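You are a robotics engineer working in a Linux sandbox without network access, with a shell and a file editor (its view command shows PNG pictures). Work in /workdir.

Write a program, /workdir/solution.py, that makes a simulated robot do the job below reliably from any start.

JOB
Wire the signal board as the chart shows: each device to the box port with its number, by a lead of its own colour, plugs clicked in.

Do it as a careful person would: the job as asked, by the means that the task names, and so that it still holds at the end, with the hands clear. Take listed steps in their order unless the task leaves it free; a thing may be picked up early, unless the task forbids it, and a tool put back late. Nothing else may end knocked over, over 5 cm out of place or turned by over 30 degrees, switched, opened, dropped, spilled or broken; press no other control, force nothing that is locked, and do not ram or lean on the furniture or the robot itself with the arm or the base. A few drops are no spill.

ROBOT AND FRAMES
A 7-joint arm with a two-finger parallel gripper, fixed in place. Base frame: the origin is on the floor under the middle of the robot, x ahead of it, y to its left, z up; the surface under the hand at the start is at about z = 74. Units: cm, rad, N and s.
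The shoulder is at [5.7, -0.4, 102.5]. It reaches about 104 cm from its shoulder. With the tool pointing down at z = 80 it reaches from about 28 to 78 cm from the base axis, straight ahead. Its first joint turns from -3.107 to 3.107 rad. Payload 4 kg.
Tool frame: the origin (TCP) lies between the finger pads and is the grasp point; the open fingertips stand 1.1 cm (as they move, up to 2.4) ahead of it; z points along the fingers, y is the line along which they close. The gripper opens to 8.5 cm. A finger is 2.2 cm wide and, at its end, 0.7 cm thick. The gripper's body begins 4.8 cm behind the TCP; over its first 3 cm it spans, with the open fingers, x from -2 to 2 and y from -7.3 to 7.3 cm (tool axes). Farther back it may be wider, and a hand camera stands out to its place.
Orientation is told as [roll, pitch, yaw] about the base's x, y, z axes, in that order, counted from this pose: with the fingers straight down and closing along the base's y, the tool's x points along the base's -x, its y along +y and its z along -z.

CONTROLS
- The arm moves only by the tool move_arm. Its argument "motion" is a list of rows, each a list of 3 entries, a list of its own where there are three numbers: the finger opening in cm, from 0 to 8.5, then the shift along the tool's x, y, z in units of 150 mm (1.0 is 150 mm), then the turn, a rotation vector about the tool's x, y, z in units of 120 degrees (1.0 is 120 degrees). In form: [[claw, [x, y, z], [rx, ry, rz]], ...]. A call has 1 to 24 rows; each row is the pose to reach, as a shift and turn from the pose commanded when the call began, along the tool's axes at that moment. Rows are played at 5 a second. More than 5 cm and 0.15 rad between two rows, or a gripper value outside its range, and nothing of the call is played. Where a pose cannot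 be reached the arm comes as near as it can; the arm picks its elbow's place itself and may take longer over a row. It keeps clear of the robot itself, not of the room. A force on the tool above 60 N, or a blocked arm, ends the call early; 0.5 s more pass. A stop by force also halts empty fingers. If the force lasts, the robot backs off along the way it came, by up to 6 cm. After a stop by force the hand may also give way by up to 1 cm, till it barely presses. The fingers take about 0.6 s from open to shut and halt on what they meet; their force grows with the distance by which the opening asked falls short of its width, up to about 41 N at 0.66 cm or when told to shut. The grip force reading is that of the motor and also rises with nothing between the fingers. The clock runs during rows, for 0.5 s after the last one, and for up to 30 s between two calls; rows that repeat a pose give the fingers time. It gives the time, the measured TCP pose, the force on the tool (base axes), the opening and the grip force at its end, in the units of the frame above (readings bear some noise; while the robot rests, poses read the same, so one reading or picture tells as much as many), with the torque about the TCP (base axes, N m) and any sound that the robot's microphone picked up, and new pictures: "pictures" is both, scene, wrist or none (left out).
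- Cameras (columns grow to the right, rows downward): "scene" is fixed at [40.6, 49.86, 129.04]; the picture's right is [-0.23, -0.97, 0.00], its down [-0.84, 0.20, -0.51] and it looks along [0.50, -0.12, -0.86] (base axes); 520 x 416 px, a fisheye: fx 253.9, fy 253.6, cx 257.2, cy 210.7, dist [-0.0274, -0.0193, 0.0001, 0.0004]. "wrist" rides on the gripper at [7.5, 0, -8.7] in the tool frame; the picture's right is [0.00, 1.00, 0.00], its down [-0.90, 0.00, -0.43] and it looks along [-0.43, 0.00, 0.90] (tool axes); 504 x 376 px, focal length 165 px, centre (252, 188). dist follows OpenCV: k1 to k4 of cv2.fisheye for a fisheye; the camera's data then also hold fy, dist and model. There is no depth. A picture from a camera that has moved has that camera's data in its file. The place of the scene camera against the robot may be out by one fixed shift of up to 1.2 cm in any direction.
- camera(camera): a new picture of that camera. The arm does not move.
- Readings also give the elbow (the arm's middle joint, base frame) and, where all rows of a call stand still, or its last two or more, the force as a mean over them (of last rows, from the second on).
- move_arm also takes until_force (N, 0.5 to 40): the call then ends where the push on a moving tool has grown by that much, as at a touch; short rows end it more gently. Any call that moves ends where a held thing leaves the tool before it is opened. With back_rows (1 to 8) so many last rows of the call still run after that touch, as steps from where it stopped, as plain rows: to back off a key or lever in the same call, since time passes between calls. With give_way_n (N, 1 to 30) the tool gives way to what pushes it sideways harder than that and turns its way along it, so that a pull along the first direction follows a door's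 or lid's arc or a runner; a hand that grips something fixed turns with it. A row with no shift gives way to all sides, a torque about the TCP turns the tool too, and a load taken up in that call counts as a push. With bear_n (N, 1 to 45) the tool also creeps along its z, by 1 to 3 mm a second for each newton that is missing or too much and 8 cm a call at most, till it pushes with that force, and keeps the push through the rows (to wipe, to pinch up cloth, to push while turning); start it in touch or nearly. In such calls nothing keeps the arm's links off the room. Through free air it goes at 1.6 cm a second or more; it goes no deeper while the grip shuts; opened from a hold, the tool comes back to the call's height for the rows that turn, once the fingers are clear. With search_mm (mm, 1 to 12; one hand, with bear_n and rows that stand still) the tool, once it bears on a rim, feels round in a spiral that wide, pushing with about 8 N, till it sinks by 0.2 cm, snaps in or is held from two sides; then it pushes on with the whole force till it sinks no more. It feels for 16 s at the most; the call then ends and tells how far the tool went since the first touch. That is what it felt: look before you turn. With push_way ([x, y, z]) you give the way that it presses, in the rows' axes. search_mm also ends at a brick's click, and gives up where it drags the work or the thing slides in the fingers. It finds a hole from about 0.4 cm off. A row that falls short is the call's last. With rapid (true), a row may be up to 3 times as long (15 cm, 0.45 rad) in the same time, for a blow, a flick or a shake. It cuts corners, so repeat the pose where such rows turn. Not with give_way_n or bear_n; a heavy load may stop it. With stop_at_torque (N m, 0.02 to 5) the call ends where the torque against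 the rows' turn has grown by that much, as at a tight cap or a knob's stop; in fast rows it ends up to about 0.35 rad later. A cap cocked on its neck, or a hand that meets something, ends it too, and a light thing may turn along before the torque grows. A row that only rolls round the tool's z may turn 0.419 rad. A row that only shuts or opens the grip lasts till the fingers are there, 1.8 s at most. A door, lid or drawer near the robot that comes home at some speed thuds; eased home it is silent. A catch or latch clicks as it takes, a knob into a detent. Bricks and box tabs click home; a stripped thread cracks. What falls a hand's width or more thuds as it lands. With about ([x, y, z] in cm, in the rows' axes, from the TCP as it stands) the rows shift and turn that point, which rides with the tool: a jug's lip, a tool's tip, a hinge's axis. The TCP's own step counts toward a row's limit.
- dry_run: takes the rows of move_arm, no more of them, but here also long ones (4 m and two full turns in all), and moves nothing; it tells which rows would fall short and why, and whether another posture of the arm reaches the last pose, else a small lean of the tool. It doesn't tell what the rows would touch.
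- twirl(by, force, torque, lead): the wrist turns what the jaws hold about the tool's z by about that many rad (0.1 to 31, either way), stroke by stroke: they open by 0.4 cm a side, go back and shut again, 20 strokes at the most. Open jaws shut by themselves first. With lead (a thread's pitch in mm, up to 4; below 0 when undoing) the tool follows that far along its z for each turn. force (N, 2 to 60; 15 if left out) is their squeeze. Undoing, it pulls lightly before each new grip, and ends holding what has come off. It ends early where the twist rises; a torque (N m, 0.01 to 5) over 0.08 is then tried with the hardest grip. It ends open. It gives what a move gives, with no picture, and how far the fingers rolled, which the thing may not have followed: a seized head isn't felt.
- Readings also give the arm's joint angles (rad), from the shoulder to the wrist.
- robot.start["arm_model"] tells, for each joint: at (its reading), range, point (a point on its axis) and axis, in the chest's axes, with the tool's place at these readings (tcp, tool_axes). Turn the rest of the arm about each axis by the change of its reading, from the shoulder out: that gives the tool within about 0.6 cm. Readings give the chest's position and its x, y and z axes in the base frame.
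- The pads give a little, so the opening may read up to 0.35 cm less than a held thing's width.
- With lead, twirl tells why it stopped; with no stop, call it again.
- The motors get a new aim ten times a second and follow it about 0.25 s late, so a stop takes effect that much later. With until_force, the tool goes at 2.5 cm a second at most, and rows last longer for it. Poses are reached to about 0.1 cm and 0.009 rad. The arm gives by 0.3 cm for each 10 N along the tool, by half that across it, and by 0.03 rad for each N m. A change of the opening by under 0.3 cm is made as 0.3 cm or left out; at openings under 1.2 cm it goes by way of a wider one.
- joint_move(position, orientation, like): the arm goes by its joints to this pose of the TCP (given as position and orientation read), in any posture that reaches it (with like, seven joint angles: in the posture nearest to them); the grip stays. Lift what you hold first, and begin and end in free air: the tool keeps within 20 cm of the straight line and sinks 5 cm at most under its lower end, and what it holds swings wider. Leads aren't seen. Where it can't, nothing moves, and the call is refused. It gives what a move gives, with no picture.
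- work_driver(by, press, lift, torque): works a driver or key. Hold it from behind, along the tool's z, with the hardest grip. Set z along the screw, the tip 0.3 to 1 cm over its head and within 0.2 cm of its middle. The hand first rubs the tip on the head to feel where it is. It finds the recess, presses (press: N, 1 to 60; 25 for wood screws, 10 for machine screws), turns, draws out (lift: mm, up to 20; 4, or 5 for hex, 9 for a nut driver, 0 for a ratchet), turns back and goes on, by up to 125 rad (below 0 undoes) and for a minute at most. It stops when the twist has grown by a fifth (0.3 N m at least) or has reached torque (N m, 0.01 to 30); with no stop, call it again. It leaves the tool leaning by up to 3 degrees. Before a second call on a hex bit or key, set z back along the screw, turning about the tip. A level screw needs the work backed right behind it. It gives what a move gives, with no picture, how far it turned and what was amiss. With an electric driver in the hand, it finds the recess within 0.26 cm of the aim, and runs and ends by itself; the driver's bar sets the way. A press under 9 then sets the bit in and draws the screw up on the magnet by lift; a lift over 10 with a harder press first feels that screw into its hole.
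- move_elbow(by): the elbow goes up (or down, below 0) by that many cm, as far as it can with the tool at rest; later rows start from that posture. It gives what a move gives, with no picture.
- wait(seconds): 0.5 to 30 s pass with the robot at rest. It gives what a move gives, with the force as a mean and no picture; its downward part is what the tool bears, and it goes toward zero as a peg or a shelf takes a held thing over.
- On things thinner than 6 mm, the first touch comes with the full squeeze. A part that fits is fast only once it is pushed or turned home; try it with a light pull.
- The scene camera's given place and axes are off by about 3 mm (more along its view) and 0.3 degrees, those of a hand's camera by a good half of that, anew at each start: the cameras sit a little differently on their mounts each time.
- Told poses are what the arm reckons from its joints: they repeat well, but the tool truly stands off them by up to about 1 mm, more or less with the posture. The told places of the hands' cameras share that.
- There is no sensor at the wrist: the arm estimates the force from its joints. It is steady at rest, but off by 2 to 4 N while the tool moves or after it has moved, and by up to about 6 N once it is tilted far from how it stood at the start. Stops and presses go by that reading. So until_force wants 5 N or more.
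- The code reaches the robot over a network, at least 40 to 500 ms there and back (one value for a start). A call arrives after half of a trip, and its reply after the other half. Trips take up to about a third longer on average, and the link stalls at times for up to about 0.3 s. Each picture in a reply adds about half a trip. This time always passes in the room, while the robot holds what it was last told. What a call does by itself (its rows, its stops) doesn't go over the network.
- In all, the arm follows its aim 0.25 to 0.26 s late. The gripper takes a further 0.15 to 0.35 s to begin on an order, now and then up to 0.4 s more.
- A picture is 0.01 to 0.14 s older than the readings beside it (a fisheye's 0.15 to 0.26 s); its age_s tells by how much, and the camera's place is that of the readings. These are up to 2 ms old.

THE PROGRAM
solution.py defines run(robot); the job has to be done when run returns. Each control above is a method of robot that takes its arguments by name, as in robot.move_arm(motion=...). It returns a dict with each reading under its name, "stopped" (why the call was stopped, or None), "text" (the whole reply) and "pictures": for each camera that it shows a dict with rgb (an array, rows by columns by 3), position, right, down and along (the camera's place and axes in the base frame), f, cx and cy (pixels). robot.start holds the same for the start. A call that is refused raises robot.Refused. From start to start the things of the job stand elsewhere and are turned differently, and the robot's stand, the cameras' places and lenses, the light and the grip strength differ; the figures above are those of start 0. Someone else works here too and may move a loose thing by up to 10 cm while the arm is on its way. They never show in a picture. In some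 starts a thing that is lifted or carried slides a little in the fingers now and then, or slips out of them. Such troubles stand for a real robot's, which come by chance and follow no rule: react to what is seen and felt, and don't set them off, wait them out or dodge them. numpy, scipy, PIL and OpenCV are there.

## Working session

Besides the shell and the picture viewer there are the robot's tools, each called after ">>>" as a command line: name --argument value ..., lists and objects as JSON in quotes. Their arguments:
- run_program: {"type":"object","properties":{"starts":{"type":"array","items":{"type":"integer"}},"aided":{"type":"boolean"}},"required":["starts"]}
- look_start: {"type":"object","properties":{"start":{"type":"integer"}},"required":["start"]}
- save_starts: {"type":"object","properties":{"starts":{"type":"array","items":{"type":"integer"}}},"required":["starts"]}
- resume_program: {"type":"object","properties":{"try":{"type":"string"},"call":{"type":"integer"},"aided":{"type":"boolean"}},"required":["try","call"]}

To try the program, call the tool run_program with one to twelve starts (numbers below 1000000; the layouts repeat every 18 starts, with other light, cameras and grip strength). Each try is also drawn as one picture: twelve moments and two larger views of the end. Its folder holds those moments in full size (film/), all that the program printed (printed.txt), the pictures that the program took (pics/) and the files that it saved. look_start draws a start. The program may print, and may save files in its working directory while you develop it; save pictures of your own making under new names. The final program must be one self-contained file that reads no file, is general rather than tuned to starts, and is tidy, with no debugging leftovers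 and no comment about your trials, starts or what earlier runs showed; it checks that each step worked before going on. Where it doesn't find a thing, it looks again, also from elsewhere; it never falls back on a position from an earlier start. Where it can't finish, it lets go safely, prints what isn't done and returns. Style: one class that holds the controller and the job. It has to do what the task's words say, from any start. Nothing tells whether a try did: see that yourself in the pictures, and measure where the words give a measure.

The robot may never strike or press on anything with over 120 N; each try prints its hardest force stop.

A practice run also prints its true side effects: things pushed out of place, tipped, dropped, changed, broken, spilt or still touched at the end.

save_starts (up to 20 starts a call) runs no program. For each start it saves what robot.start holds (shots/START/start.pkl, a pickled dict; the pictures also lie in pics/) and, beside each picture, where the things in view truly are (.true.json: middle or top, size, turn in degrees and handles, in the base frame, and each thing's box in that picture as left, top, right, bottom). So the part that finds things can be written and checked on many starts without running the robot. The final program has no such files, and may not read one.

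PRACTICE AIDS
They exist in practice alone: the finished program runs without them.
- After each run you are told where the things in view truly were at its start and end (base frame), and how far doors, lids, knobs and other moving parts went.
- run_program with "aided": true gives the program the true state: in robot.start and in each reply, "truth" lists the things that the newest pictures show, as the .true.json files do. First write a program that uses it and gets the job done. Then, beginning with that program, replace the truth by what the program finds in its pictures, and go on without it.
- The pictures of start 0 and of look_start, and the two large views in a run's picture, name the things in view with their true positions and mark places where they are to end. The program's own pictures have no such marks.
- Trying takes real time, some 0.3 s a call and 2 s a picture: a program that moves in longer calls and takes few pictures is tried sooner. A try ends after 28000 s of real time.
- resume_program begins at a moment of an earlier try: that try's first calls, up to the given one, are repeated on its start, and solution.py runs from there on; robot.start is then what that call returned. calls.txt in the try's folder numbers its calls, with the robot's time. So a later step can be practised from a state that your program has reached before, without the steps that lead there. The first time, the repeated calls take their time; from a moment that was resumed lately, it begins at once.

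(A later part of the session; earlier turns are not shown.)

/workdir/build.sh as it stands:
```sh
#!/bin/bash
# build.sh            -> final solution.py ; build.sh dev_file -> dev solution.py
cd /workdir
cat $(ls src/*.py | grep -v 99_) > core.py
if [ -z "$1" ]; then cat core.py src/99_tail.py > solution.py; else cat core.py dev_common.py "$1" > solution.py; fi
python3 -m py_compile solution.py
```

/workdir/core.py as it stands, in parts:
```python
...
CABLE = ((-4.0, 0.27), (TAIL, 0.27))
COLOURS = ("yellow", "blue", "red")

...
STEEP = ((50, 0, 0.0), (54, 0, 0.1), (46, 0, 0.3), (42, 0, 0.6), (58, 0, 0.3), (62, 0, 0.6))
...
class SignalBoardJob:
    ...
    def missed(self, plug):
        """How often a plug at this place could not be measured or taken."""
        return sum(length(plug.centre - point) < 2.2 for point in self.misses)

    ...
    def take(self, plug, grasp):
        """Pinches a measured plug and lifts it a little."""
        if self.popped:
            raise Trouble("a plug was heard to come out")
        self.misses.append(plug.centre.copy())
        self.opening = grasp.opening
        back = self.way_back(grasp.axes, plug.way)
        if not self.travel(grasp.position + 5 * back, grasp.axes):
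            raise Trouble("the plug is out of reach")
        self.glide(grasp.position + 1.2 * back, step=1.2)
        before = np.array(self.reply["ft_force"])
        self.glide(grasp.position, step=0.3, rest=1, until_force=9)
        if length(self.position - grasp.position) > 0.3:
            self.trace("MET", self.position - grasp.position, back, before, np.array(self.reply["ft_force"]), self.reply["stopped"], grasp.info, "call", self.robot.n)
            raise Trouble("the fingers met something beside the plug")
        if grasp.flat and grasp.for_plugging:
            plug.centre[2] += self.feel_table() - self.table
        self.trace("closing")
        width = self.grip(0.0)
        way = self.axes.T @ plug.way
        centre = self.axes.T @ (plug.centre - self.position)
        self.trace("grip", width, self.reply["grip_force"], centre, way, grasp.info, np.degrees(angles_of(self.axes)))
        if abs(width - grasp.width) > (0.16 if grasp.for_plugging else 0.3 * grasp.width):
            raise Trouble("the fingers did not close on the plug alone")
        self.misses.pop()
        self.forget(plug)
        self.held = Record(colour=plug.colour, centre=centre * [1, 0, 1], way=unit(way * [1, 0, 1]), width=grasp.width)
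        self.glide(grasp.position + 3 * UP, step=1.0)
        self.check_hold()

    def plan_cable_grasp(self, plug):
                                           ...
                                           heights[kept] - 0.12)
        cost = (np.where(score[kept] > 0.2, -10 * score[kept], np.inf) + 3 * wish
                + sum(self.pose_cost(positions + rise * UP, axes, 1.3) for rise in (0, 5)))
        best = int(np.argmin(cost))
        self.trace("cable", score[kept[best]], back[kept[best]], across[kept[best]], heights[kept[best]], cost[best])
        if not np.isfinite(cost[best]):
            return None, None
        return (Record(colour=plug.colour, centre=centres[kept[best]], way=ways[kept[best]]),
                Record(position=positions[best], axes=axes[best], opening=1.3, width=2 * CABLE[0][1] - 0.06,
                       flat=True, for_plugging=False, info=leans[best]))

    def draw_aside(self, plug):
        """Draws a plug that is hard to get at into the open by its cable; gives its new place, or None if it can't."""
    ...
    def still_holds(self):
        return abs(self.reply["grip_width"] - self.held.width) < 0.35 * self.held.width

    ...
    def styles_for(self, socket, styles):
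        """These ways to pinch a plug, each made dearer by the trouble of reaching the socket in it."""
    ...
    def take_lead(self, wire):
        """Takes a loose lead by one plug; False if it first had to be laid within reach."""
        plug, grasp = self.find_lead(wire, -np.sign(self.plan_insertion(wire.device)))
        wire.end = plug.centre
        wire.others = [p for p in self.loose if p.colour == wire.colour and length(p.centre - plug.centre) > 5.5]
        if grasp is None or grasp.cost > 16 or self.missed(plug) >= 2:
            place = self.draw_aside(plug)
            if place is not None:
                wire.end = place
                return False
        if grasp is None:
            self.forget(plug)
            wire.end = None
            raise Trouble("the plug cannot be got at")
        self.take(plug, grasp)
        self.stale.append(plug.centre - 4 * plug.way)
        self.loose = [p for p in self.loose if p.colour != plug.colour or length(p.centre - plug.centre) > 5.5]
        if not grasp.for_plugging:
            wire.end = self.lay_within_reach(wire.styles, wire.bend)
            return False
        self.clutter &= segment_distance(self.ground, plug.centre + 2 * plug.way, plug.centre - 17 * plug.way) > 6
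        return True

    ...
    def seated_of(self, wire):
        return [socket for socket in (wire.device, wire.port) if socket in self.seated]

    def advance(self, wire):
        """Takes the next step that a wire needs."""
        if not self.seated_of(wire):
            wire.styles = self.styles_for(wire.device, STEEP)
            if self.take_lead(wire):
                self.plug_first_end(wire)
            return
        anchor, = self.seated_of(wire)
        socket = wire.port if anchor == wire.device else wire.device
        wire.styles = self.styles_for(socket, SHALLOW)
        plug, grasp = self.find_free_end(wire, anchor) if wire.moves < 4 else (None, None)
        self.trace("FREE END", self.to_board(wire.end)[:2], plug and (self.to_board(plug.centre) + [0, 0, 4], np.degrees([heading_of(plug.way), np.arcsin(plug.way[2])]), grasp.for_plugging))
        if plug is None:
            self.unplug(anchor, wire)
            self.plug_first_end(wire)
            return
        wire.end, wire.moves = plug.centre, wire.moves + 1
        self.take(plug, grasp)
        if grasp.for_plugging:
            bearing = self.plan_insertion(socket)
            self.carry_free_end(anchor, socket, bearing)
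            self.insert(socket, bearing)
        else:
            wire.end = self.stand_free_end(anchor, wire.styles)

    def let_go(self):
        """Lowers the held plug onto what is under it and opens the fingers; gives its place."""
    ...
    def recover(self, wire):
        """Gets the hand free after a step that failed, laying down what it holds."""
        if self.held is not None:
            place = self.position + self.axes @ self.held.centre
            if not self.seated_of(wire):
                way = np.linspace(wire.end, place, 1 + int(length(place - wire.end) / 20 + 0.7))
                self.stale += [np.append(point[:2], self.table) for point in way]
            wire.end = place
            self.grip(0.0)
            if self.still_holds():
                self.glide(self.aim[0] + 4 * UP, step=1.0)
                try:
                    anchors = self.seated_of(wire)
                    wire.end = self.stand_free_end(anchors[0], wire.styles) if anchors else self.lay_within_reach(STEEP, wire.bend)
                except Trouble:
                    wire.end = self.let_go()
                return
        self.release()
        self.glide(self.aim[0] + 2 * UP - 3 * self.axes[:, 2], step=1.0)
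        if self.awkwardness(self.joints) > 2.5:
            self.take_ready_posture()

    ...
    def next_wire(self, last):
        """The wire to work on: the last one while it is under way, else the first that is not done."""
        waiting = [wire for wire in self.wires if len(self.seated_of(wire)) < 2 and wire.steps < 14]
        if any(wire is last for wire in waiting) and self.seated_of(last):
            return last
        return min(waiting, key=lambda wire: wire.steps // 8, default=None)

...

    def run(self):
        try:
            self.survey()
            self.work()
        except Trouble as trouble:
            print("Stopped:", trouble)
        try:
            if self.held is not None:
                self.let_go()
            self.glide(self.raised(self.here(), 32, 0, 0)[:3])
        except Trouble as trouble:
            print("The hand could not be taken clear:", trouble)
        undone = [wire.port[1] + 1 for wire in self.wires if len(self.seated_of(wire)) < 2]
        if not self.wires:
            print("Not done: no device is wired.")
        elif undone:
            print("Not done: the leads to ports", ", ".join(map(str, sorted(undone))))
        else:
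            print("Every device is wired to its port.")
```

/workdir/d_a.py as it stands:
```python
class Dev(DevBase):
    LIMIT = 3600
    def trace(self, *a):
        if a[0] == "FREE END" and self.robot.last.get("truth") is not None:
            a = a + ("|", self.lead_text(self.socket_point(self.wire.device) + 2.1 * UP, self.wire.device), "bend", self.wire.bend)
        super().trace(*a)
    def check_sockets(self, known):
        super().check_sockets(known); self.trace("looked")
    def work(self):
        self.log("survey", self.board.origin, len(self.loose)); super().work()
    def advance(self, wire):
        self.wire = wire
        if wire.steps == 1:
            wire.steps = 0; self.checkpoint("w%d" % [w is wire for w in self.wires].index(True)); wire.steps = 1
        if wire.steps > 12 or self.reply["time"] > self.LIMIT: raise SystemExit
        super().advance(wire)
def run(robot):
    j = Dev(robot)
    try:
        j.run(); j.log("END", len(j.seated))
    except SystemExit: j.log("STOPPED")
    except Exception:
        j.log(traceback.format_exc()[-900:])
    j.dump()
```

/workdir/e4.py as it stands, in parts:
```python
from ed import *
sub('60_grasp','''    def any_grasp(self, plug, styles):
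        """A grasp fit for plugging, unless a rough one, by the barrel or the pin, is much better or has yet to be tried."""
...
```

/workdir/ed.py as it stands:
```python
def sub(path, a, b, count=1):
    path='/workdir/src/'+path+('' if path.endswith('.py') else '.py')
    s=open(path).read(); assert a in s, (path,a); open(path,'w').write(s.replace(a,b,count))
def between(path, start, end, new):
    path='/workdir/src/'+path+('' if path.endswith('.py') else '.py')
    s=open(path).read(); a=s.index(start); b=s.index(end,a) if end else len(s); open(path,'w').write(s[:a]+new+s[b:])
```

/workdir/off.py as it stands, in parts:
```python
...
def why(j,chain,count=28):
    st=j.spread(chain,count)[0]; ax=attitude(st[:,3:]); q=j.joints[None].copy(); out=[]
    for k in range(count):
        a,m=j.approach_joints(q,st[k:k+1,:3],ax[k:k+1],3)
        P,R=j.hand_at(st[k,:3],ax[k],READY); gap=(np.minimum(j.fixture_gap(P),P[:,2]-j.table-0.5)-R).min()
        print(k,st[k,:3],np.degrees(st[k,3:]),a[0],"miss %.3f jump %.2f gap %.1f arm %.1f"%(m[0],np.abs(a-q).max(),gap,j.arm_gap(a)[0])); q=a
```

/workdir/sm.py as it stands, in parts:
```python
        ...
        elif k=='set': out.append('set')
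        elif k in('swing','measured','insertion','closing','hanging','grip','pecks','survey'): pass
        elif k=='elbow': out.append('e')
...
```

```bash
cd /workdir; cut -c1-190 runs/043_start8/log.txt
```

```text
[ 1230    0] survey [56.19  1.95 77.94] 11
[ 1230    0] CHECKPOINT w8 call 625
[ 1230    0] insertion ('device', 7) 175.0 5.39 #-1
[ 1238    9] chosen blue [ 10.61 -25.78  -3.2 ] 100.0 False 0 #2
[ 1244   14] measured [ 10.67 -25.63   0.8 ] [97.95 -0.  ] 0.73 #4
[ 1253   20] closing #4
[ 1255   22] grip 0.0 15.0 [-2.32  0.67  1.91] [ 0.52 -0.55  0.65] [ 45.   -34.     9.     0.35   1.3    2.9    4.7 ] [55.38 44.58 12.32] #4
[ 1255   22] TROUBLE the fingers did not close on the plug alone #4
[ 1259   25] insertion ('device', 7) 175.0 5.39 #4
[ 1264   31] measured [  8.6  -26.01   0.8 ] [91.93 -0.  ] 0.8 #6
[ 1264   31] measured [ 10.4  -25.43   0.8 ] [96.94 -0.  ] 0.77 #6
[ 1272   39] cable 0.69 4.0 -0.12 0.3 -6.89 #8
[ 1281   43] closing #8
[ 1282   44] grip 0.35 24.7 [0.02 0.   2.23] [ 1. -0.  0.] 0.0 [96.81  0.11  0.  ] #8
[ 1290   51] drawn [5.17 1.88 0.  ] #8
[ 1290   52] insertion ('device', 7) 175.0 5.39 #8
[ 1296   58] measured [ 15.71 -23.48   0.8 ] [94.53 -0.  ] 0.88 #10
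[ 1306   64] closing #10
[ 1307   65] grip 1.57 24.9 [-0.03  0.03  1.81] [-1.  0.  0.] [0.   0.   0.   0.62 0.   2.9  0.  ] [-85.52  -0.    -0.11] #10
[ 1318   77] set down [  0.1 -30.   -3.2] 60.0 0.0 4.04 #10
[ 1318   77] insertion ('device', 7) 175.0 5.39 #10
[ 1328   86] measured [ -0.04 -29.5    0.8 ] [36.06 -0.  ] 0.97 #13
[ 1328   86] measured [  2.14 -31.9    0.8 ] [38.66 -0.  ] 0.97 #13
[ 1339   92] closing #13
[ 1340   93] grip 1.57 25.0 [-0.62  0.01  1.88] [ 0.64 -0.    0.77] [50.    0.    0.    0.62 -0.1   2.9   0.3 ] [35.9  50.08  0.  ] #13
[ 1342   94] insertion ('device', 7) -145.0 6.95 #13
[ 1354  108] hanging #13
[ 1368  129] PECKS ('device', 7) 0.11 [-0.21] [0. 0.] #13
[ 1387  154] PUSH False -0.36/7 -0.68/15 -0.78/17 -0.79/21 -0.79/22 -0.84/19 -0.84/20 -0.95/20 -1.27/20 -1.40/26 [-0.03  0.  ] [0.05 0.08] #13
[ 1400  173] PECKS ('device', 7) 0.11 [-0.67] [0. 0.] #13
[ 1411  187] PUSH True -1.01/7 -1.14/18 -1.15/18 -1.26/18 -1.26/18 -1.69/12 [0.07 0.05] [-0.06 -0.02] #13
[ 1444  213] measured [-6.75 -8.37  1.77] [-141.69  -34.72] 0.97 #19
[ 1444  213] FREE END [-8.6 -3.6] (array([-6.75, -8.37,  1.77]), array([-141.69,  -34.72]), True) | B( -6.8   4.3  2.0 h-142 p-31) via (5 10 13)(3 12 12) bend 1.0 #19
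[ 1456  217] closing #19
[ 1458  218] grip 1.57 24.6 [-0.61  0.04  2.04] [0.64 0.   0.77] [50.    0.   45.    0.62 -0.1   2.9   7.49] [-174.61    4.58   35.7 ] #19
[ 1459  220] insertion ('port', 8) -100.0 0.55 #19
[ 1481  238] PECKS ('port', 8) 0.05 [-0.05, -0.05, -0.34] [0.25 0.  ] #19
[ 1485  242] PUSH True -0.50/5 -0.65/12 -1.14/13 [0.02 0.04] [0.02 0.06] #19
[ 1500  248] EMPTY ('device', 8) #20
[ 1510  257] looked #25
[ 1516  265] measured [ -2.77 -21.02   1.44] [-176.94  -25.95] 0.96 #27
[ 1516  266] FREE END [  0.  -16.8] (array([ -2.77, -21.02,   1.44]), array([-176.94,  -25.95]), True) | unseen bend -1.0 #27
[ 1525  269] closing #27
[ 1527  270] grip 1.57 24.4 [-0.06  0.06  1.95] [-0.91  0.    0.4 ] [-24.     0.     0.     0.9   -0.1    2.9    1.54] [2.78 2.12 0.  ] #27
[ 1528  271] insertion ('device', 8) -110.0 4.54 #27
[ 1546  288] PECKS ('device', 8) 0.04 [-0.05, -0.26] [-0.25  0.  ] #27
[ 1551  292] PUSH True -0.47/5 -0.67/13 -1.08/13 [0.03 0.14] [0.05 0.17] #27
[ 1573  305] looked #33
[ 1575  305] END 18
```

```bash
cd /workdir; python3 - <<'E'
from ed import *
sub('60_grasp','width=2 * CABLE[0][1] - 0.06,','width=CABLE_PINCHED,')
sub('00_head','COLOURS = ("yellow", "blue", "red")','CABLE_PINCHED = 0.38                        # the opening that is read with a cable in the grip\nCOLOURS = ("yellow", "blue", "red")')
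sub('60_grasp','(0.16 if grasp.for_plugging else 0.3 * grasp.width)','(0.16 if grasp.for_plugging else 0.12 + 0.22 * grasp.width)')
sub('60_grasp','< 0.35 * self.held.width','< 0.12 + 0.27 * self.held.width')
sub('80_job','''        if grasp is None or grasp.cost > 16 or self.missed(plug) >= 2:
            place = self.draw_aside(plug)
''','''        if grasp is None or self.missed(plug) >= 2 or (wire.moves == 0 and (grasp.cost > 10 or plug.score < 0.8)):
            wire.moves += 1
            place = self.draw_aside(plug)
''')
between('80_job','    def work(self','    def run(self','''    def work(self):
        """Takes step after step till every wire is done and seen to be so, or has used up its steps."""
        wire, unchecked = self.next_wire(None), False
        while wire:
            known = list(self.loose)
            wire.steps += 1
            if not self.attempt(self.advance, wire):
                self.attempt(self.recover, wire)
            for _ in range(3):
                if self.popped or unchecked or self.next_wire(wire) is None:
                    unchecked = not self.attempt(self.check_sockets, known)
                if not (self.popped or unchecked):
                    break
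            wire = self.next_wire(wire)

    def attempt(self, step, *arguments):
        """Whether a step went through; if not, it says why."""
        try:
            step(*arguments)
        except Trouble as trouble:
            print("Trouble:", trouble)
            self.trace("TROUBLE", trouble)
            return False
        return True

''')
sub('80_job','''        if not self.seated_of(wire):
            wire.styles = self.styles_for(wire.device, STEEP)''','''        if self.held is not None:
            self.let_go()
        if not self.seated_of(wire):
            wire.styles = self.styles_for(wire.device, STEEP)''')
E
sed -i "s/elif k in('swing'/elif k=='MET': out.append('MET')\n        elif k=='drawn': out.append('drawn')\n        elif k in('cable','swing'/" sm.py
sed -i 's/^    def advance(self, wire):/    def attempt(self, step, *a):\n        import io, contextlib\n        with contextlib.redirect_stdout(io.StringIO()): return super().attempt(step, *a)\n    def advance(self, wire):/' d_a.py
./build.sh d_a.py && python3 t_smoke.py | grep -v "^   " | tail -3; cat zs.py
```

```text
find Trouble no yellow lead could be found 37.4s
ready None 0.0s
aside None 1.5s
from off import *
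# zs.py run: first time each seated plug is seen raised
for d in sorted(glob.glob('runs/%s_start*'%sys.argv[1]),key=lambda d:int(d.split('start')[1])):
    j,shots,D=load(d[5:]); last={}; out=[]
    for k,s in enumerate(shots):
        for t in s.truth or []:
            if 'plug' not in t['name']: continue
            b=j.to_board(np.array(t['centre']))
            for row in('device','port'):
                for n in range(9):
                    if length((b-j.socket_local((row,n)))[:2])<0.4 and 1.3<b[2]<2.3:
                        z=t['centre'][2]; key=row[0]+str(n)
                        if key in last and abs(z-last[key][0])>0.06 or key not in last and z>79.68: out.append('%s %.2f(#%s->#%d t%d)'%(key,z,last.get(key,(0,'-'))[1],k,s.time))
                        last[key]=(z,k)
    print(d[5:],' '.join(out))
```

>>> run_program --starts '[18,19,20,21,22,23,24,25,26,27,28,33]' --aided true

```text
start 18: the program ran to its end; ended at 1308 s after 586 calls; force stops 0; side effects: none; picture: runs/044_start18/film.png
truly, at the start (base frame, cm): yellow lead middle [69.1, 34.4, 74.3]; yellow plug middle [68.3, 24.3, 74.8], turned 111.0 degrees; yellow plug middle [71.7, 24.6, 74.8], turned 153.0 degrees; blue lead middle [43.0, 41.1, 74.3]; blue plug middle [38.1, 32.3, 74.8], turned 28.0 degrees; blue plug middle [41.4, 31.2, 74.8], turned 133.0 degrees; yellow lead middle [71.2, 43.4, 74.5]; yellow plug middle [70.0, 33.4, 74.8], turned -7.0 degrees; yellow plug middle [73.7, 33.5, 74.8], turned 5.0 degrees; blue lead middle [49.6, 42.2, 74.3]; blue plug middle [48.4, 32.2, 74.8], turned 50.0 degrees; blue plug middle [51.8, 32.4, 74.8], turned 155.0 degrees; red lead middle [40.3, 2.4, 74.3]; red plug middle [37.0, 12.0, 74.8], turned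 -144.0 degrees; red plug middle [40.4, 12.5, 74.8], turned -17.0 degrees; blue lead middle [70.0, -22.1, 74.3]
truly, at the end (base frame, cm): yellow lead middle [58.2, 16.5, 87.2]; yellow plug middle [51.2, 15.4, 79.6], turned 149.0 degrees; yellow plug middle [60.3, 11.2, 79.6], turned -65.0 degrees; blue lead middle [56.7, 24.8, 81.4]; blue plug middle [51.2, 19.6, 79.6], turned 92.0 degrees; blue plug middle [60.3, 23.9, 79.6], turned -54.0 degrees; yellow lead middle [58.4, 22.2, 86.9]; yellow plug middle [51.2, 23.8, 79.6], turned 159.0 degrees; yellow plug middle [60.3, 15.5, 79.6], turned -37.0 degrees; blue lead middle [55.9, 19.2, 84.6]; blue plug middle [51.2, 11.2, 79.6], turned 137.0 degrees; blue plug middle [60.3, 19.6, 79.6], turned -72.0 degrees; red lead middle [55.8, 11.4, 86.2]; red plug middle [51.2, 7.0, 79.6], turned -87.0 degrees; red plug middle [60.3, 7.1, 79.6], turned -54.0 degrees; blue lead middle [58.6, 1.4, 85.7]
Every device is wired to its port.

start 19: the program ran to its end; ended at 2188 s after 1030 calls; force stops 0; side effects: none; picture: runs/044_start19/film.png
truly, at the start (base frame, cm): yellow lead middle [62.1, 52.5, 74.3]; yellow plug middle [60.5, 42.5, 74.8], turned 110.0 degrees; yellow plug middle [63.9, 42.6, 74.8], turned 160.0 degrees; blue lead middle [40.1, 52.4, 74.3]; blue plug middle [37.8, 42.6, 74.8], turned 43.0 degrees; blue plug middle [41.2, 42.4, 74.8], turned 148.0 degrees; yellow lead middle [73.6, 54.6, 74.3]; yellow plug middle [72.8, 44.6, 74.8], turned 115.0 degrees; yellow plug middle [76.1, 44.9, 74.8], turned 164.0 degrees; blue plug middle [52.6, 46.2, 74.8], turned 54.0 degrees; blue plug middle [56.0, 46.7, 74.8], turned 159.0 degrees; red lead middle [37.6, 11.8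, 74.3]; red plug middle [36.4, 21.9, 74.8], turned -156.0 degrees; red plug middle [39.8, 21.7, 74.8], turned -29.0 degrees; blue lead middle [62.6, -19.8, 74.3]; blue plug middle [60.2, -10.0, 74.8], turned -72.0 degrees
truly, at the end (base frame, cm): yellow lead middle [58.0, 26.5, 87.5]; yellow plug middle [51.3, 25.3, 79.6], turned 165.0 degrees; yellow plug middle [60.3, 21.2, 79.6], turned -64.0 degrees; blue lead middle [55.9, 34.7, 86.5]; blue plug middle [51.2, 29.6, 79.6], turned 83.0 degrees; blue plug middle [60.3, 33.7, 79.6], turned -46.0 degrees; yellow lead middle [56.7, 14.6, 86.3]; yellow plug middle [51.3, 8.7, 79.6], turned 149.0 degrees; yellow plug middle [60.4, 12.7, 79.6], turned 3.0 degrees; blue lead middle [54.9, 29.0, 82.3]; blue plug middle [51.3, 21.2, 79.6], turned 141.0 degrees; blue plug middle [60.3, 29.6, 79.6], turned -64.0 degrees; red lead middle [56.1, 13.8, 81.8]; red plug middle [60.3, 16.9, 79.6], turned -38.0 degrees; red plug middle [51.3, 17.0, 79.6], turned 142.0 degrees; blue lead middle [58.9, 11.2, 87.0]
Every device is wired to its port.

start 20: the program ran to its end; ended at 2186 s after 891 calls; force stops 0; side effects: none; picture: runs/044_start20/film.png
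truly, at the start (base frame, cm): yellow lead middle [62.5, 38.4, 74.3]; yellow plug middle [60.3, 28.5, 74.8], turned 107.0 degrees; yellow plug middle [63.7, 28.3, 74.8], turned 156.0 degrees; blue lead middle [40.4, 38.8, 74.3]; blue plug middle [40.6, 28.8, 74.8], turned 57.0 degrees; blue plug middle [43.9, 29.4, 74.8], turned 162.0 degrees; yellow lead middle [67.5, 42.0, 74.3]; yellow plug middle [67.8, 31.9, 74.8], turned 121.0 degrees; yellow plug middle [71.1, 32.6, 74.8], turned 171.0 degrees; blue lead middle [55.6, 36.5, 74.3]; blue plug middle [53.3, 26.8, 74.8], turned 43.0 degrees; blue plug middle [56.7, 26.6, 74.8], turned 149.0 degrees; red lead middle [37.2, -5.4, 74.3]; red plug middle [36.9, 4.7, 74.8], turned -160.0 degrees; red plug middle [40.2, 4.2, 74.8], turned -34.0 degrees; blue lead middle [62.0, -34.5, 74.3]
truly, at the end (base frame, cm): yellow lead middle [56.3, 5.0, 84.7]; yellow plug middle [51.2, 10.4, 79.6], turned 141.0 degrees; yellow plug middle [60.3, 6.2, 79.6], turned -10.0 degrees; blue lead middle [59.6, 16.3, 82.3]; blue plug middle [60.2, 18.7, 80.1], turned 76.0 degrees; blue plug middle [51.3, 14.7, 79.8], turned -49.0 degrees; yellow lead middle [58.6, -1.5, 84.7]; yellow plug middle [51.3, -6.5, 79.6], turned 122.0 degrees; yellow plug middle [60.3, -2.2, 79.6], turned -72.0 degrees; blue lead middle [55.4, 13.6, 82.4]; blue plug middle [51.2, 6.2, 79.6], turned 118.0 degrees; blue plug middle [60.3, 14.6, 79.6], turned -76.0 degrees; red lead middle [55.5, 5.8, 87.2]; red plug middle [51.2, 2.0, 79.6], turned -95.0 degrees; red plug middle [60.3, 2.1, 79.6], turned -77.0 degrees; blue lead middle [53.2, -9.2, 82.6]
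Every device is wired to its port.

start 21: the program ran to its end; ended at 1512 s after 737 calls; force stops 0; side effects: none; picture: runs/044_start21/film.png
truly, at the start (base frame, cm): yellow lead middle [70.6, 40.0, 75.1]; yellow plug middle [70.6, 30.0, 74.8], turned 35.0 degrees; yellow plug middle [73.8, 31.1, 74.8], turned -166.0 degrees; blue lead middle [43.1, 37.5, 74.3]; blue plug middle [37.4, 29.3, 74.8], turned 21.0 degrees; blue plug middle [40.4, 27.8, 74.8], turned 127.0 degrees; yellow lead middle [69.2, 47.4, 74.3]; yellow plug middle [66.1, 37.7, 74.8], turned 86.0 degrees; yellow plug middle [69.4, 37.2, 74.8], turned 161.0 degrees; blue lead middle [60.2, 46.7, 74.3]; blue plug middle [55.1, 38.1, 74.8], turned 26.0 degrees; blue plug middle [58.3, 36.9, 74.8], turned 131.0 degrees; red lead middle [41.7, 8.0, 74.3]; red plug middle [37.5, 17.1, 74.8], turned -146.0 degrees; red plug middle [40.8, 18.1, 74.8], turned -34.0 degrees; blue lead middle [64.3, -15.5, 74.3]
truly, at the end (base frame, cm): yellow lead middle [54.8, 15.3, 84.4]; yellow plug middle [51.2, 20.4, 79.6], turned 133.0 degrees; yellow plug middle [60.3, 16.2, 79.6], turned -121.0 degrees; blue lead middle [55.8, 30.7, 82.8]; blue plug middle [51.2, 24.6, 79.6], turned 102.0 degrees; blue plug middle [60.3, 28.8, 79.6], turned -51.0 degrees; yellow lead middle [58.8, 27.1, 87.2]; yellow plug middle [51.2, 28.7, 79.6], turned 138.0 degrees; yellow plug middle [60.3, 20.4, 79.6], turned -77.0 degrees; blue lead middle [56.4, 20.1, 82.3]; blue plug middle [51.2, 16.2, 79.6], turned -48.0 degrees; blue plug middle [60.3, 24.6, 79.6], turned -3.0 degrees; red lead middle [57.0, 16.5, 85.2]; red plug middle [60.3, 12.0, 79.6], turned 38.0 degrees; red plug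 middle [51.3, 12.1, 79.6], turned -79.0 degrees; blue lead middle [58.6, 5.8, 87.6]
Every device is wired to its port.

start 22: the program ran to its end; ended at 3226 s after 1446 calls; force stops 0; side effects: sb yellow2 lead is still touched; picture: runs/044_start22/film.png
truly, at the start (base frame, cm): yellow lead middle [57.0, 43.5, 74.3]; yellow plug middle [55.3, 33.5, 74.8], turned 100.0 degrees; yellow plug middle [58.7, 33.5, 74.8], turned 161.0 degrees; blue lead middle [34.0, 33.6, 74.3]; blue plug middle [31.5, 23.8, 74.8], turned 42.0 degrees; blue plug middle [34.9, 23.6, 74.8], turned 147.0 degrees; yellow lead middle [69.9, 31.9, 74.3]; yellow plug middle [65.4, 22.8, 74.8], turned 93.0 degrees; yellow plug middle [68.7, 21.8, 74.8], turned 143.0 degrees; blue lead middle [49.9, 42.5, 74.3]; blue plug middle [48.5, 32.5, 74.8], turned 48.0 degrees; blue plug middle [51.9, 32.6, 74.8], turned 153.0 degrees; red lead middle [35.4, 5.5, 74.3]; red plug middle [34.0, 15.6, 74.8], turned -155.0 degrees; red plug middle [37.4, 15.4, 74.8], turned -29.0 degrees; blue lead middle [62.4, -22.6, 74.3]
truly, at the end (base frame, cm): yellow lead middle [54.0, 22.3, 86.3]; yellow plug middle [46.2, 23.8, 79.6], turned 155.0 degrees; yellow plug middle [55.3, 15.3, 79.6], turned -48.0 degrees; blue lead middle [49.6, 25.9, 85.2]; blue plug middle [55.3, 23.8, 79.6], turned -115.0 degrees; blue plug middle [46.3, 19.7, 79.6], turned -86.0 degrees; yellow lead middle [54.4, 17.2, 85.1]; yellow plug middle [46.4, 15.4, 79.8], turned 146.0 degrees; yellow plug middle [55.3, 11.2, 79.6], turned -42.0 degrees; blue lead middle [50.3, 18.3, 81.6]; blue plug middle [46.1, 11.1, 79.6], turned 118.0 degrees; blue plug middle [55.4, 19.6, 79.6], turned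 -52.0 degrees; red lead middle [51.2, 10.9, 86.8]; red plug middle [46.2, 7.0, 79.6], turned -92.0 degrees; red plug middle [55.3, 7.0, 79.6], turned -66.0 degrees; blue lead middle [53.2, 0.1, 87.8]

start 23: the program ran to its end; ended at 1698 s after 844 calls; force stops 0; side effects: none; picture: runs/044_start23/film.png
truly, at the start (base frame, cm): yellow lead middle [76.0, 39.7, 74.3]; yellow plug middle [76.4, 29.6, 74.8], turned 119.0 degrees; yellow plug middle [79.7, 30.3, 74.8], turned 163.0 degrees; blue lead middle [55.4, 44.6, 74.3]; blue plug middle [48.9, 36.9, 74.8], turned 16.0 degrees; blue plug middle [51.8, 35.2, 74.8], turned 121.0 degrees; yellow lead middle [72.7, 47.6, 74.5]; yellow plug middle [73.2, 37.5, 74.8], turned -168.0 degrees; yellow plug middle [76.6, 38.2, 74.8], turned -160.0 degrees; blue lead middle [62.6, 50.9, 74.3]; blue plug middle [64.1, 41.0, 74.8], turned 65.0 degrees; blue plug middle [67.3, 42.0, 74.8], turned 170.0 degrees; red lead middle [52.5, 7.0, 74.3]; red plug middle [48.9, 16.4, 74.8], turned -130.0 degrees; red plug middle [52.2, 17.1, 74.8], turned -14.0 degrees; blue lead middle [72.5, -23.0, 74.3]
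truly, at the end (base frame, cm): yellow lead middle [64.5, 10.2, 85.1]; yellow plug middle [70.3, 7.8, 79.6], turned -118.0 degrees; yellow plug middle [61.2, 3.7, 79.6], turned -95.0 degrees; blue lead middle [65.5, 30.6, 82.1]; blue plug middle [61.2, 24.6, 79.6], turned 104.0 degrees; blue plug middle [70.3, 28.8, 79.6], turned -54.0 degrees; yellow lead middle [68.0, 21.4, 87.5]; yellow plug middle [61.2, 20.4, 79.6], turned 158.0 degrees; yellow plug middle [70.3, 16.2, 79.6], turned -46.0 degrees; blue lead middle [64.9, 23.9, 83.3]; blue plug middle [61.2, 16.2, 79.6], turned 117.0 degrees; blue plug middle [70.3, 24.5, 79.6], turned -70.0 degrees; red lead middle [66.1, 16.3, 86.0]; red plug middle [61.2, 12.0, 79.6], turned -86.0 degrees; red plug middle [70.3, 11.9, 79.6], turned -118.0 degrees; blue lead middle [68.8, 6.6, 86.9]
Every device is wired to its port.

start 24: the program ran to its end; ended at 2329 s after 1086 calls; force stops 0; side effects: none; picture: runs/044_start24/film.png
truly, at the start (base frame, cm): yellow lead middle [72.7, 53.9, 74.3]; yellow plug middle [70.3, 44.0, 74.8], turned 106.0 degrees; yellow plug middle [73.7, 43.8, 74.8], turned 155.0 degrees; blue lead middle [50.7, 42.2, 74.3]; blue plug middle [49.7, 31.9, 74.8], turned 33.0 degrees; blue plug middle [53.0, 32.8, 74.8], turned 28.0 degrees; yellow lead middle [78.9, 53.9, 74.3]; yellow plug middle [77.5, 43.9, 74.8], turned 112.0 degrees; yellow plug middle [80.9, 44.0, 74.8], turned 161.0 degrees; blue lead middle [51.4, 50.6, 74.5]; blue plug middle [54.2, 41.1, 74.8], turned 16.0 degrees; blue plug middle [57.3, 42.3, 74.8], turned 28.0 degrees; red lead middle [47.4, 7.3, 74.3]; red plug middle [47.2, 17.5, 74.8], turned -161.0 degrees; red plug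 middle [50.6, 16.9, 74.8], turned -35.0 degrees; blue lead middle [72.9, -18.7, 74.3]
truly, at the end (base frame, cm): yellow lead middle [65.5, 7.9, 81.5]; yellow plug middle [61.3, 0.2, 79.6], turned 128.0 degrees; yellow plug middle [70.3, 8.6, 79.6], turned -41.0 degrees; blue lead middle [65.5, 36.1, 84.5]; blue plug middle [61.2, 29.6, 79.6], turned 119.0 degrees; blue plug middle [70.3, 33.8, 79.6], turned -65.0 degrees; yellow lead middle [69.2, 32.2, 86.7]; yellow plug middle [61.3, 33.7, 79.6], turned 124.0 degrees; yellow plug middle [70.3, 25.4, 79.6], turned -58.0 degrees; blue lead middle [69.2, 25.8, 81.8]; blue plug middle [70.3, 29.5, 79.6], turned -112.0 degrees; blue plug middle [61.3, 21.2, 79.6], turned -91.0 degrees; red lead middle [67.3, 21.3, 86.4]; red plug middle [70.3, 17.0, 79.6], turned -45.0 degrees; red plug middle [61.3, 17.0, 79.6], turned 146.0 degrees; blue lead middle [68.8, 11.0, 87.4]
Every device is wired to its port.

start 25: the program ran to its end; ended at 2077 s after 1091 calls; force stops 0; side effects: none; picture: runs/044_start25/film.png
truly, at the start (base frame, cm): yellow lead middle [72.0, 33.5, 74.3]; yellow plug middle [70.3, 23.6, 74.8], turned 100.0 degrees; yellow plug middle [73.7, 23.6, 74.8], turned 161.0 degrees; blue lead middle [53.8, 34.4, 74.3]; blue plug middle [55.5, 24.5, 74.8], turned 66.0 degrees; blue plug middle [58.7, 25.7, 74.8], turned 171.0 degrees; yellow lead middle [82.4, 28.8, 74.3]; yellow plug middle [79.6, 19.1, 74.8], turned 103.0 degrees; yellow plug middle [83.0, 18.7, 74.8], turned 153.0 degrees; blue lead middle [64.4, 33.9, 74.3]; blue plug middle [63.4, 23.9, 74.8], turned 50.0 degrees; blue plug middle [66.8, 24.1, 74.8], turned 156.0 degrees; red lead middle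 [51.1, -3.6, 74.3]; red plug middle [49.1, 6.3, 74.8], turned -151.0 degrees; red plug middle [52.5, 6.4, 74.8], turned -25.0 degrees; blue lead middle [79.5, -30.3, 74.8]
truly, at the end (base frame, cm): yellow lead middle [68.2, 1.1, 84.2]; yellow plug middle [70.3, 1.3, 79.6], turned 85.0 degrees; yellow plug middle [61.2, 5.4, 79.6], turned -112.0 degrees; blue lead middle [64.1, -15.1, 83.6]; blue plug middle [61.3, -7.2, 79.6], turned -139.0 degrees; yellow lead middle [53.5, 19.3, 79.2]; yellow plug middle [40.6, 23.0, 70.8], turned 61.0 degrees; yellow plug middle [61.2, 13.9, 79.6], turned -22.0 degrees; blue lead middle [63.3, 33.4, 74.3]; blue plug middle [62.0, 23.6, 74.8], turned 176.0 degrees; blue plug middle [63.7, 23.4, 74.8], turned -1.0 degrees; red lead middle [69.2, -1.1, 82.0]; red plug middle [61.2, -3.1, 79.6], turned -141.0 degrees; red plug middle [70.3, -3.1, 79.8], turned 56.0 degrees; yellow lead middle [68.3, -13.7, 85.7]; yellow plug middle [70.3, -7.2, 79.6], turned 101.0 degrees

start 26: the program ran to its end; ended at 1804 s after 868 calls; force stops 0; side effects: none; picture: runs/044_start26/film.png
truly, at the start (base frame, cm): yellow lead middle [71.2, 29.1, 74.3]; yellow plug middle [72.3, 21.4, 74.8], turned 18.0 degrees; yellow plug middle [75.5, 20.3, 74.8], turned 150.0 degrees; blue lead middle [47.0, 37.1, 74.3]; blue plug middle [48.4, 27.1, 74.8], turned 64.0 degrees; blue plug middle [51.6, 28.2, 74.8], turned 170.0 degrees; yellow lead middle [74.3, 41.0, 74.3]; yellow plug middle [72.3, 31.1, 74.8], turned 15.0 degrees; yellow plug middle [75.6, 30.9, 74.8], turned 153.0 degrees; blue lead middle [60.8, 42.5, 74.3]; blue plug middle [57.5, 33.1, 74.8], turned 37.0 degrees; blue plug middle [60.8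, 32.5, 74.8], turned 142.0 degrees; red lead middle [43.3, -2.8, 74.3]; red plug middle [43.7, 7.3, 74.8], turned -151.0 degrees; red plug middle [47.0, 6.6, 74.8], turned -50.0 degrees; blue lead middle [67.8, -33.2, 74.3]
truly, at the end (base frame, cm): yellow lead middle [65.0, -4.4, 81.2]; yellow plug middle [65.3, -2.2, 79.6], turned 16.0 degrees; yellow plug middle [56.2, -6.4, 79.6], turned 124.0 degrees; blue lead middle [63.7, 17.7, 81.9]; blue plug middle [56.3, 14.5, 79.6], turned 95.0 degrees; blue plug middle [65.3, 18.9, 79.6], turned -52.0 degrees; yellow lead middle [63.6, 11.9, 86.2]; yellow plug middle [56.2, 10.4, 79.6], turned 141.0 degrees; yellow plug middle [65.3, 6.1, 79.6], turned -46.0 degrees; blue lead middle [60.7, 13.4, 82.0]; blue plug middle [56.2, 6.2, 79.6], turned 141.0 degrees; blue plug middle [65.3, 14.6, 79.6], turned -43.0 degrees; red lead middle [60.8, 0.6, 81.5]; red plug middle [56.3, 2.1, 79.6], turned -87.0 degrees; red plug middle [65.3, 2.0, 79.6], turned -110.0 degrees; blue lead middle [63.4, -13.4, 81.6]
Every device is wired to its port.

start 27: the program ran to its end; ended at 1563 s after 771 calls; force stops 0; side effects: none; picture: runs/044_start27/film.png
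truly, at the start (base frame, cm): yellow lead middle [61.7, 43.2, 74.3]; yellow plug middle [60.0, 33.3, 74.8], turned 110.0 degrees; yellow plug middle [63.4, 33.3, 74.8], turned 159.0 degrees; blue lead middle [41.5, 40.5, 74.3]; blue plug middle [40.9, 30.5, 74.8], turned 53.0 degrees; blue plug middle [44.3, 30.9, 74.8], turned 158.0 degrees; yellow lead middle [71.8, 36.8, 74.3]; yellow plug middle [67.4, 27.7, 74.8], turned 93.0 degrees; yellow plug middle [70.7, 26.8, 74.8], turned 143.0 degrees; blue lead middle [50.9, 42.1, 74.3]; blue plug middle [51.6, 32.1, 74.8], turned 60.0 degrees; blue plug middle [54.9, 32.9, 74.8], turned 166.0 degrees; red lead middle [36.1, 7.0, 74.3]; red plug middle [38.3, 16.9, 74.8], turned 173.0 degrees; red plug middle [41.5, 15.6, 74.8], turned -61.0 degrees; blue lead middle [62.1, -29.0, 74.3]
truly, at the end (base frame, cm): yellow lead middle [58.6, 21.6, 87.7]; yellow plug middle [51.2, 23.8, 79.6], turned 151.0 degrees; yellow plug middle [60.3, 15.4, 79.6], turned -116.0 degrees; blue lead middle [55.7, 25.9, 83.9]; blue plug middle [51.3, 19.6, 79.6], turned 93.0 degrees; blue plug middle [60.3, 23.8, 79.6], turned -57.0 degrees; yellow lead middle [58.1, 16.5, 87.2]; yellow plug middle [51.2, 15.4, 79.6], turned 150.0 degrees; yellow plug middle [60.3, 11.2, 79.6], turned -50.0 degrees; blue lead middle [54.6, 19.3, 83.3]; blue plug middle [51.2, 11.2, 79.6], turned 137.0 degrees; blue plug middle [60.3, 19.6, 79.6], turned -57.0 degrees; red lead middle [55.8, 11.1, 86.6]; red plug middle [51.2, 7.0, 79.6], turned -87.0 degrees; red plug middle [60.3, 7.0, 79.6], turned -99.0 degrees; blue lead middle [58.7, 0.9, 87.6]
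Every device is wired to its port.

start 28: the program ran to its end; ended at 1422 s after 666 calls; force stops 0; side effects: none; picture: runs/044_start28/film.png
truly, at the start (base frame, cm): yellow lead middle [74.9, 30.9, 74.3]; yellow plug middle [71.9, 21.2, 74.8], turned 99.0 degrees; yellow plug middle [75.2, 20.8, 74.8], turned 143.0 degrees; blue lead middle [53.5, 40.0, 74.3]; blue plug middle [52.0, 30.1, 74.8], turned 48.0 degrees; blue plug middle [55.4, 30.2, 74.8], turned 153.0 degrees; yellow lead middle [75.4, 40.4, 74.4]; yellow plug middle [74.7, 30.3, 74.8], turned -39.0 degrees; yellow plug middle [78.2, 30.7, 74.8], turned 14.0 degrees; blue lead middle [60.7, 37.0, 74.3]; blue plug middle [58.7, 27.2, 74.8], turned 45.0 degrees; blue plug middle [62.0, 27.1, 74.8], turned 150.0 degrees; red lead middle [45.7, -10.0, 74.3]; red plug middle [44.7, -0.1, 74.8], turned -162.0 degrees; red plug middle [48.1, -0.3, 74.8], turned -72.0 degrees; blue lead middle [67.9, -36.1, 74.3]
truly, at the end (base frame, cm): yellow lead middle [63.6, 12.3, 85.1]; yellow plug middle [56.2, 10.4, 79.6], turned 122.0 degrees; yellow plug middle [65.3, 6.2, 79.6], turned -40.0 degrees; blue lead middle [61.5, 19.7, 80.8]; blue plug middle [56.3, 14.6, 79.6], turned 94.0 degrees; blue plug middle [65.3, 18.8, 79.6], turned -57.0 degrees; yellow lead middle [63.7, -1.4, 84.6]; yellow plug middle [56.2, -6.4, 79.6], turned 121.0 degrees; yellow plug middle [65.3, -2.2, 79.6], turned -67.0 degrees; blue lead middle [64.6, 8.4, 81.7]; blue plug middle [56.3, 6.2, 79.7], turned 124.0 degrees; blue plug middle [65.4, 14.5, 79.7], turned -78.0 degrees; red lead middle [60.4, -0.8, 81.7]; red plug middle [56.3, 2.1, 79.6], turned -91.0 degrees; red plug middle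 [65.3, 2.0, 79.6], turned -80.0 degrees; blue lead middle [63.5, -4.6, 87.9]
Every device is wired to its port.

start 33: the program ran to its end; ended at 3666 s after 1861 calls; force stops 0; side effects: none; picture: runs/044_start33/film.png
truly, at the start (base frame, cm): yellow lead middle [77.0, 38.5, 74.3]; yellow plug middle [75.3, 28.5, 74.8], turned 100.0 degrees; yellow plug middle [78.7, 28.5, 74.8], turned 161.0 degrees; blue lead middle [61.4, 40.4, 74.3]; blue plug middle [56.8, 31.5, 74.8], turned 29.0 degrees; blue plug middle [60.0, 30.5, 74.8], turned 134.0 degrees; yellow lead middle [82.9, 28.7, 74.3]; yellow plug middle [80.5, 18.9, 74.8], turned 105.0 degrees; yellow plug middle [83.8, 18.6, 74.8], turned 155.0 degrees; blue lead middle [69.7, 40.7, 74.3]; blue plug middle [67.3, 30.9, 74.8], turned 43.0 degrees; blue plug middle [70.7, 30.6, 74.8], turned 148.0 degrees; red lead middle [52.5, 4.0, 74.3]; red plug middle [53.4, 14.1, 74.8], turned -167.0 degrees; red plug middle [56.7, 13.2, 74.8], turned -41.0 degrees; blue lead middle [76.9, -36.5, 74.3]
truly, at the end (base frame, cm): yellow lead middle [69.6, 7.8, 81.5]; yellow plug middle [66.2, 10.4, 79.6], turned -87.0 degrees; yellow plug middle [75.3, 6.2, 79.6], turned -75.0 degrees; blue lead middle [69.9, 20.5, 82.1]; blue plug middle [66.3, 14.6, 79.6], turned 122.0 degrees; blue plug middle [75.3, 18.8, 79.6], turned -72.0 degrees; yellow lead middle [74.0, -5.8, 82.3]; yellow plug middle [75.3, -2.2, 79.6], turned -132.0 degrees; yellow plug middle [66.3, -6.4, 79.6], turned -106.0 degrees; blue lead middle [70.2, 13.7, 81.6]; blue plug middle [66.1, 6.2, 79.6], turned 144.0 degrees; blue plug middle [75.3, 14.6, 79.6], turned -62.0 degrees; red lead middle [70.9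, 6.0, 86.6]; red plug middle [66.2, 2.0, 79.6], turned -86.0 degrees; red plug middle [75.3, 2.0, 79.6], turned -123.0 degrees; blue lead middle [73.7, -3.9, 87.5]
```

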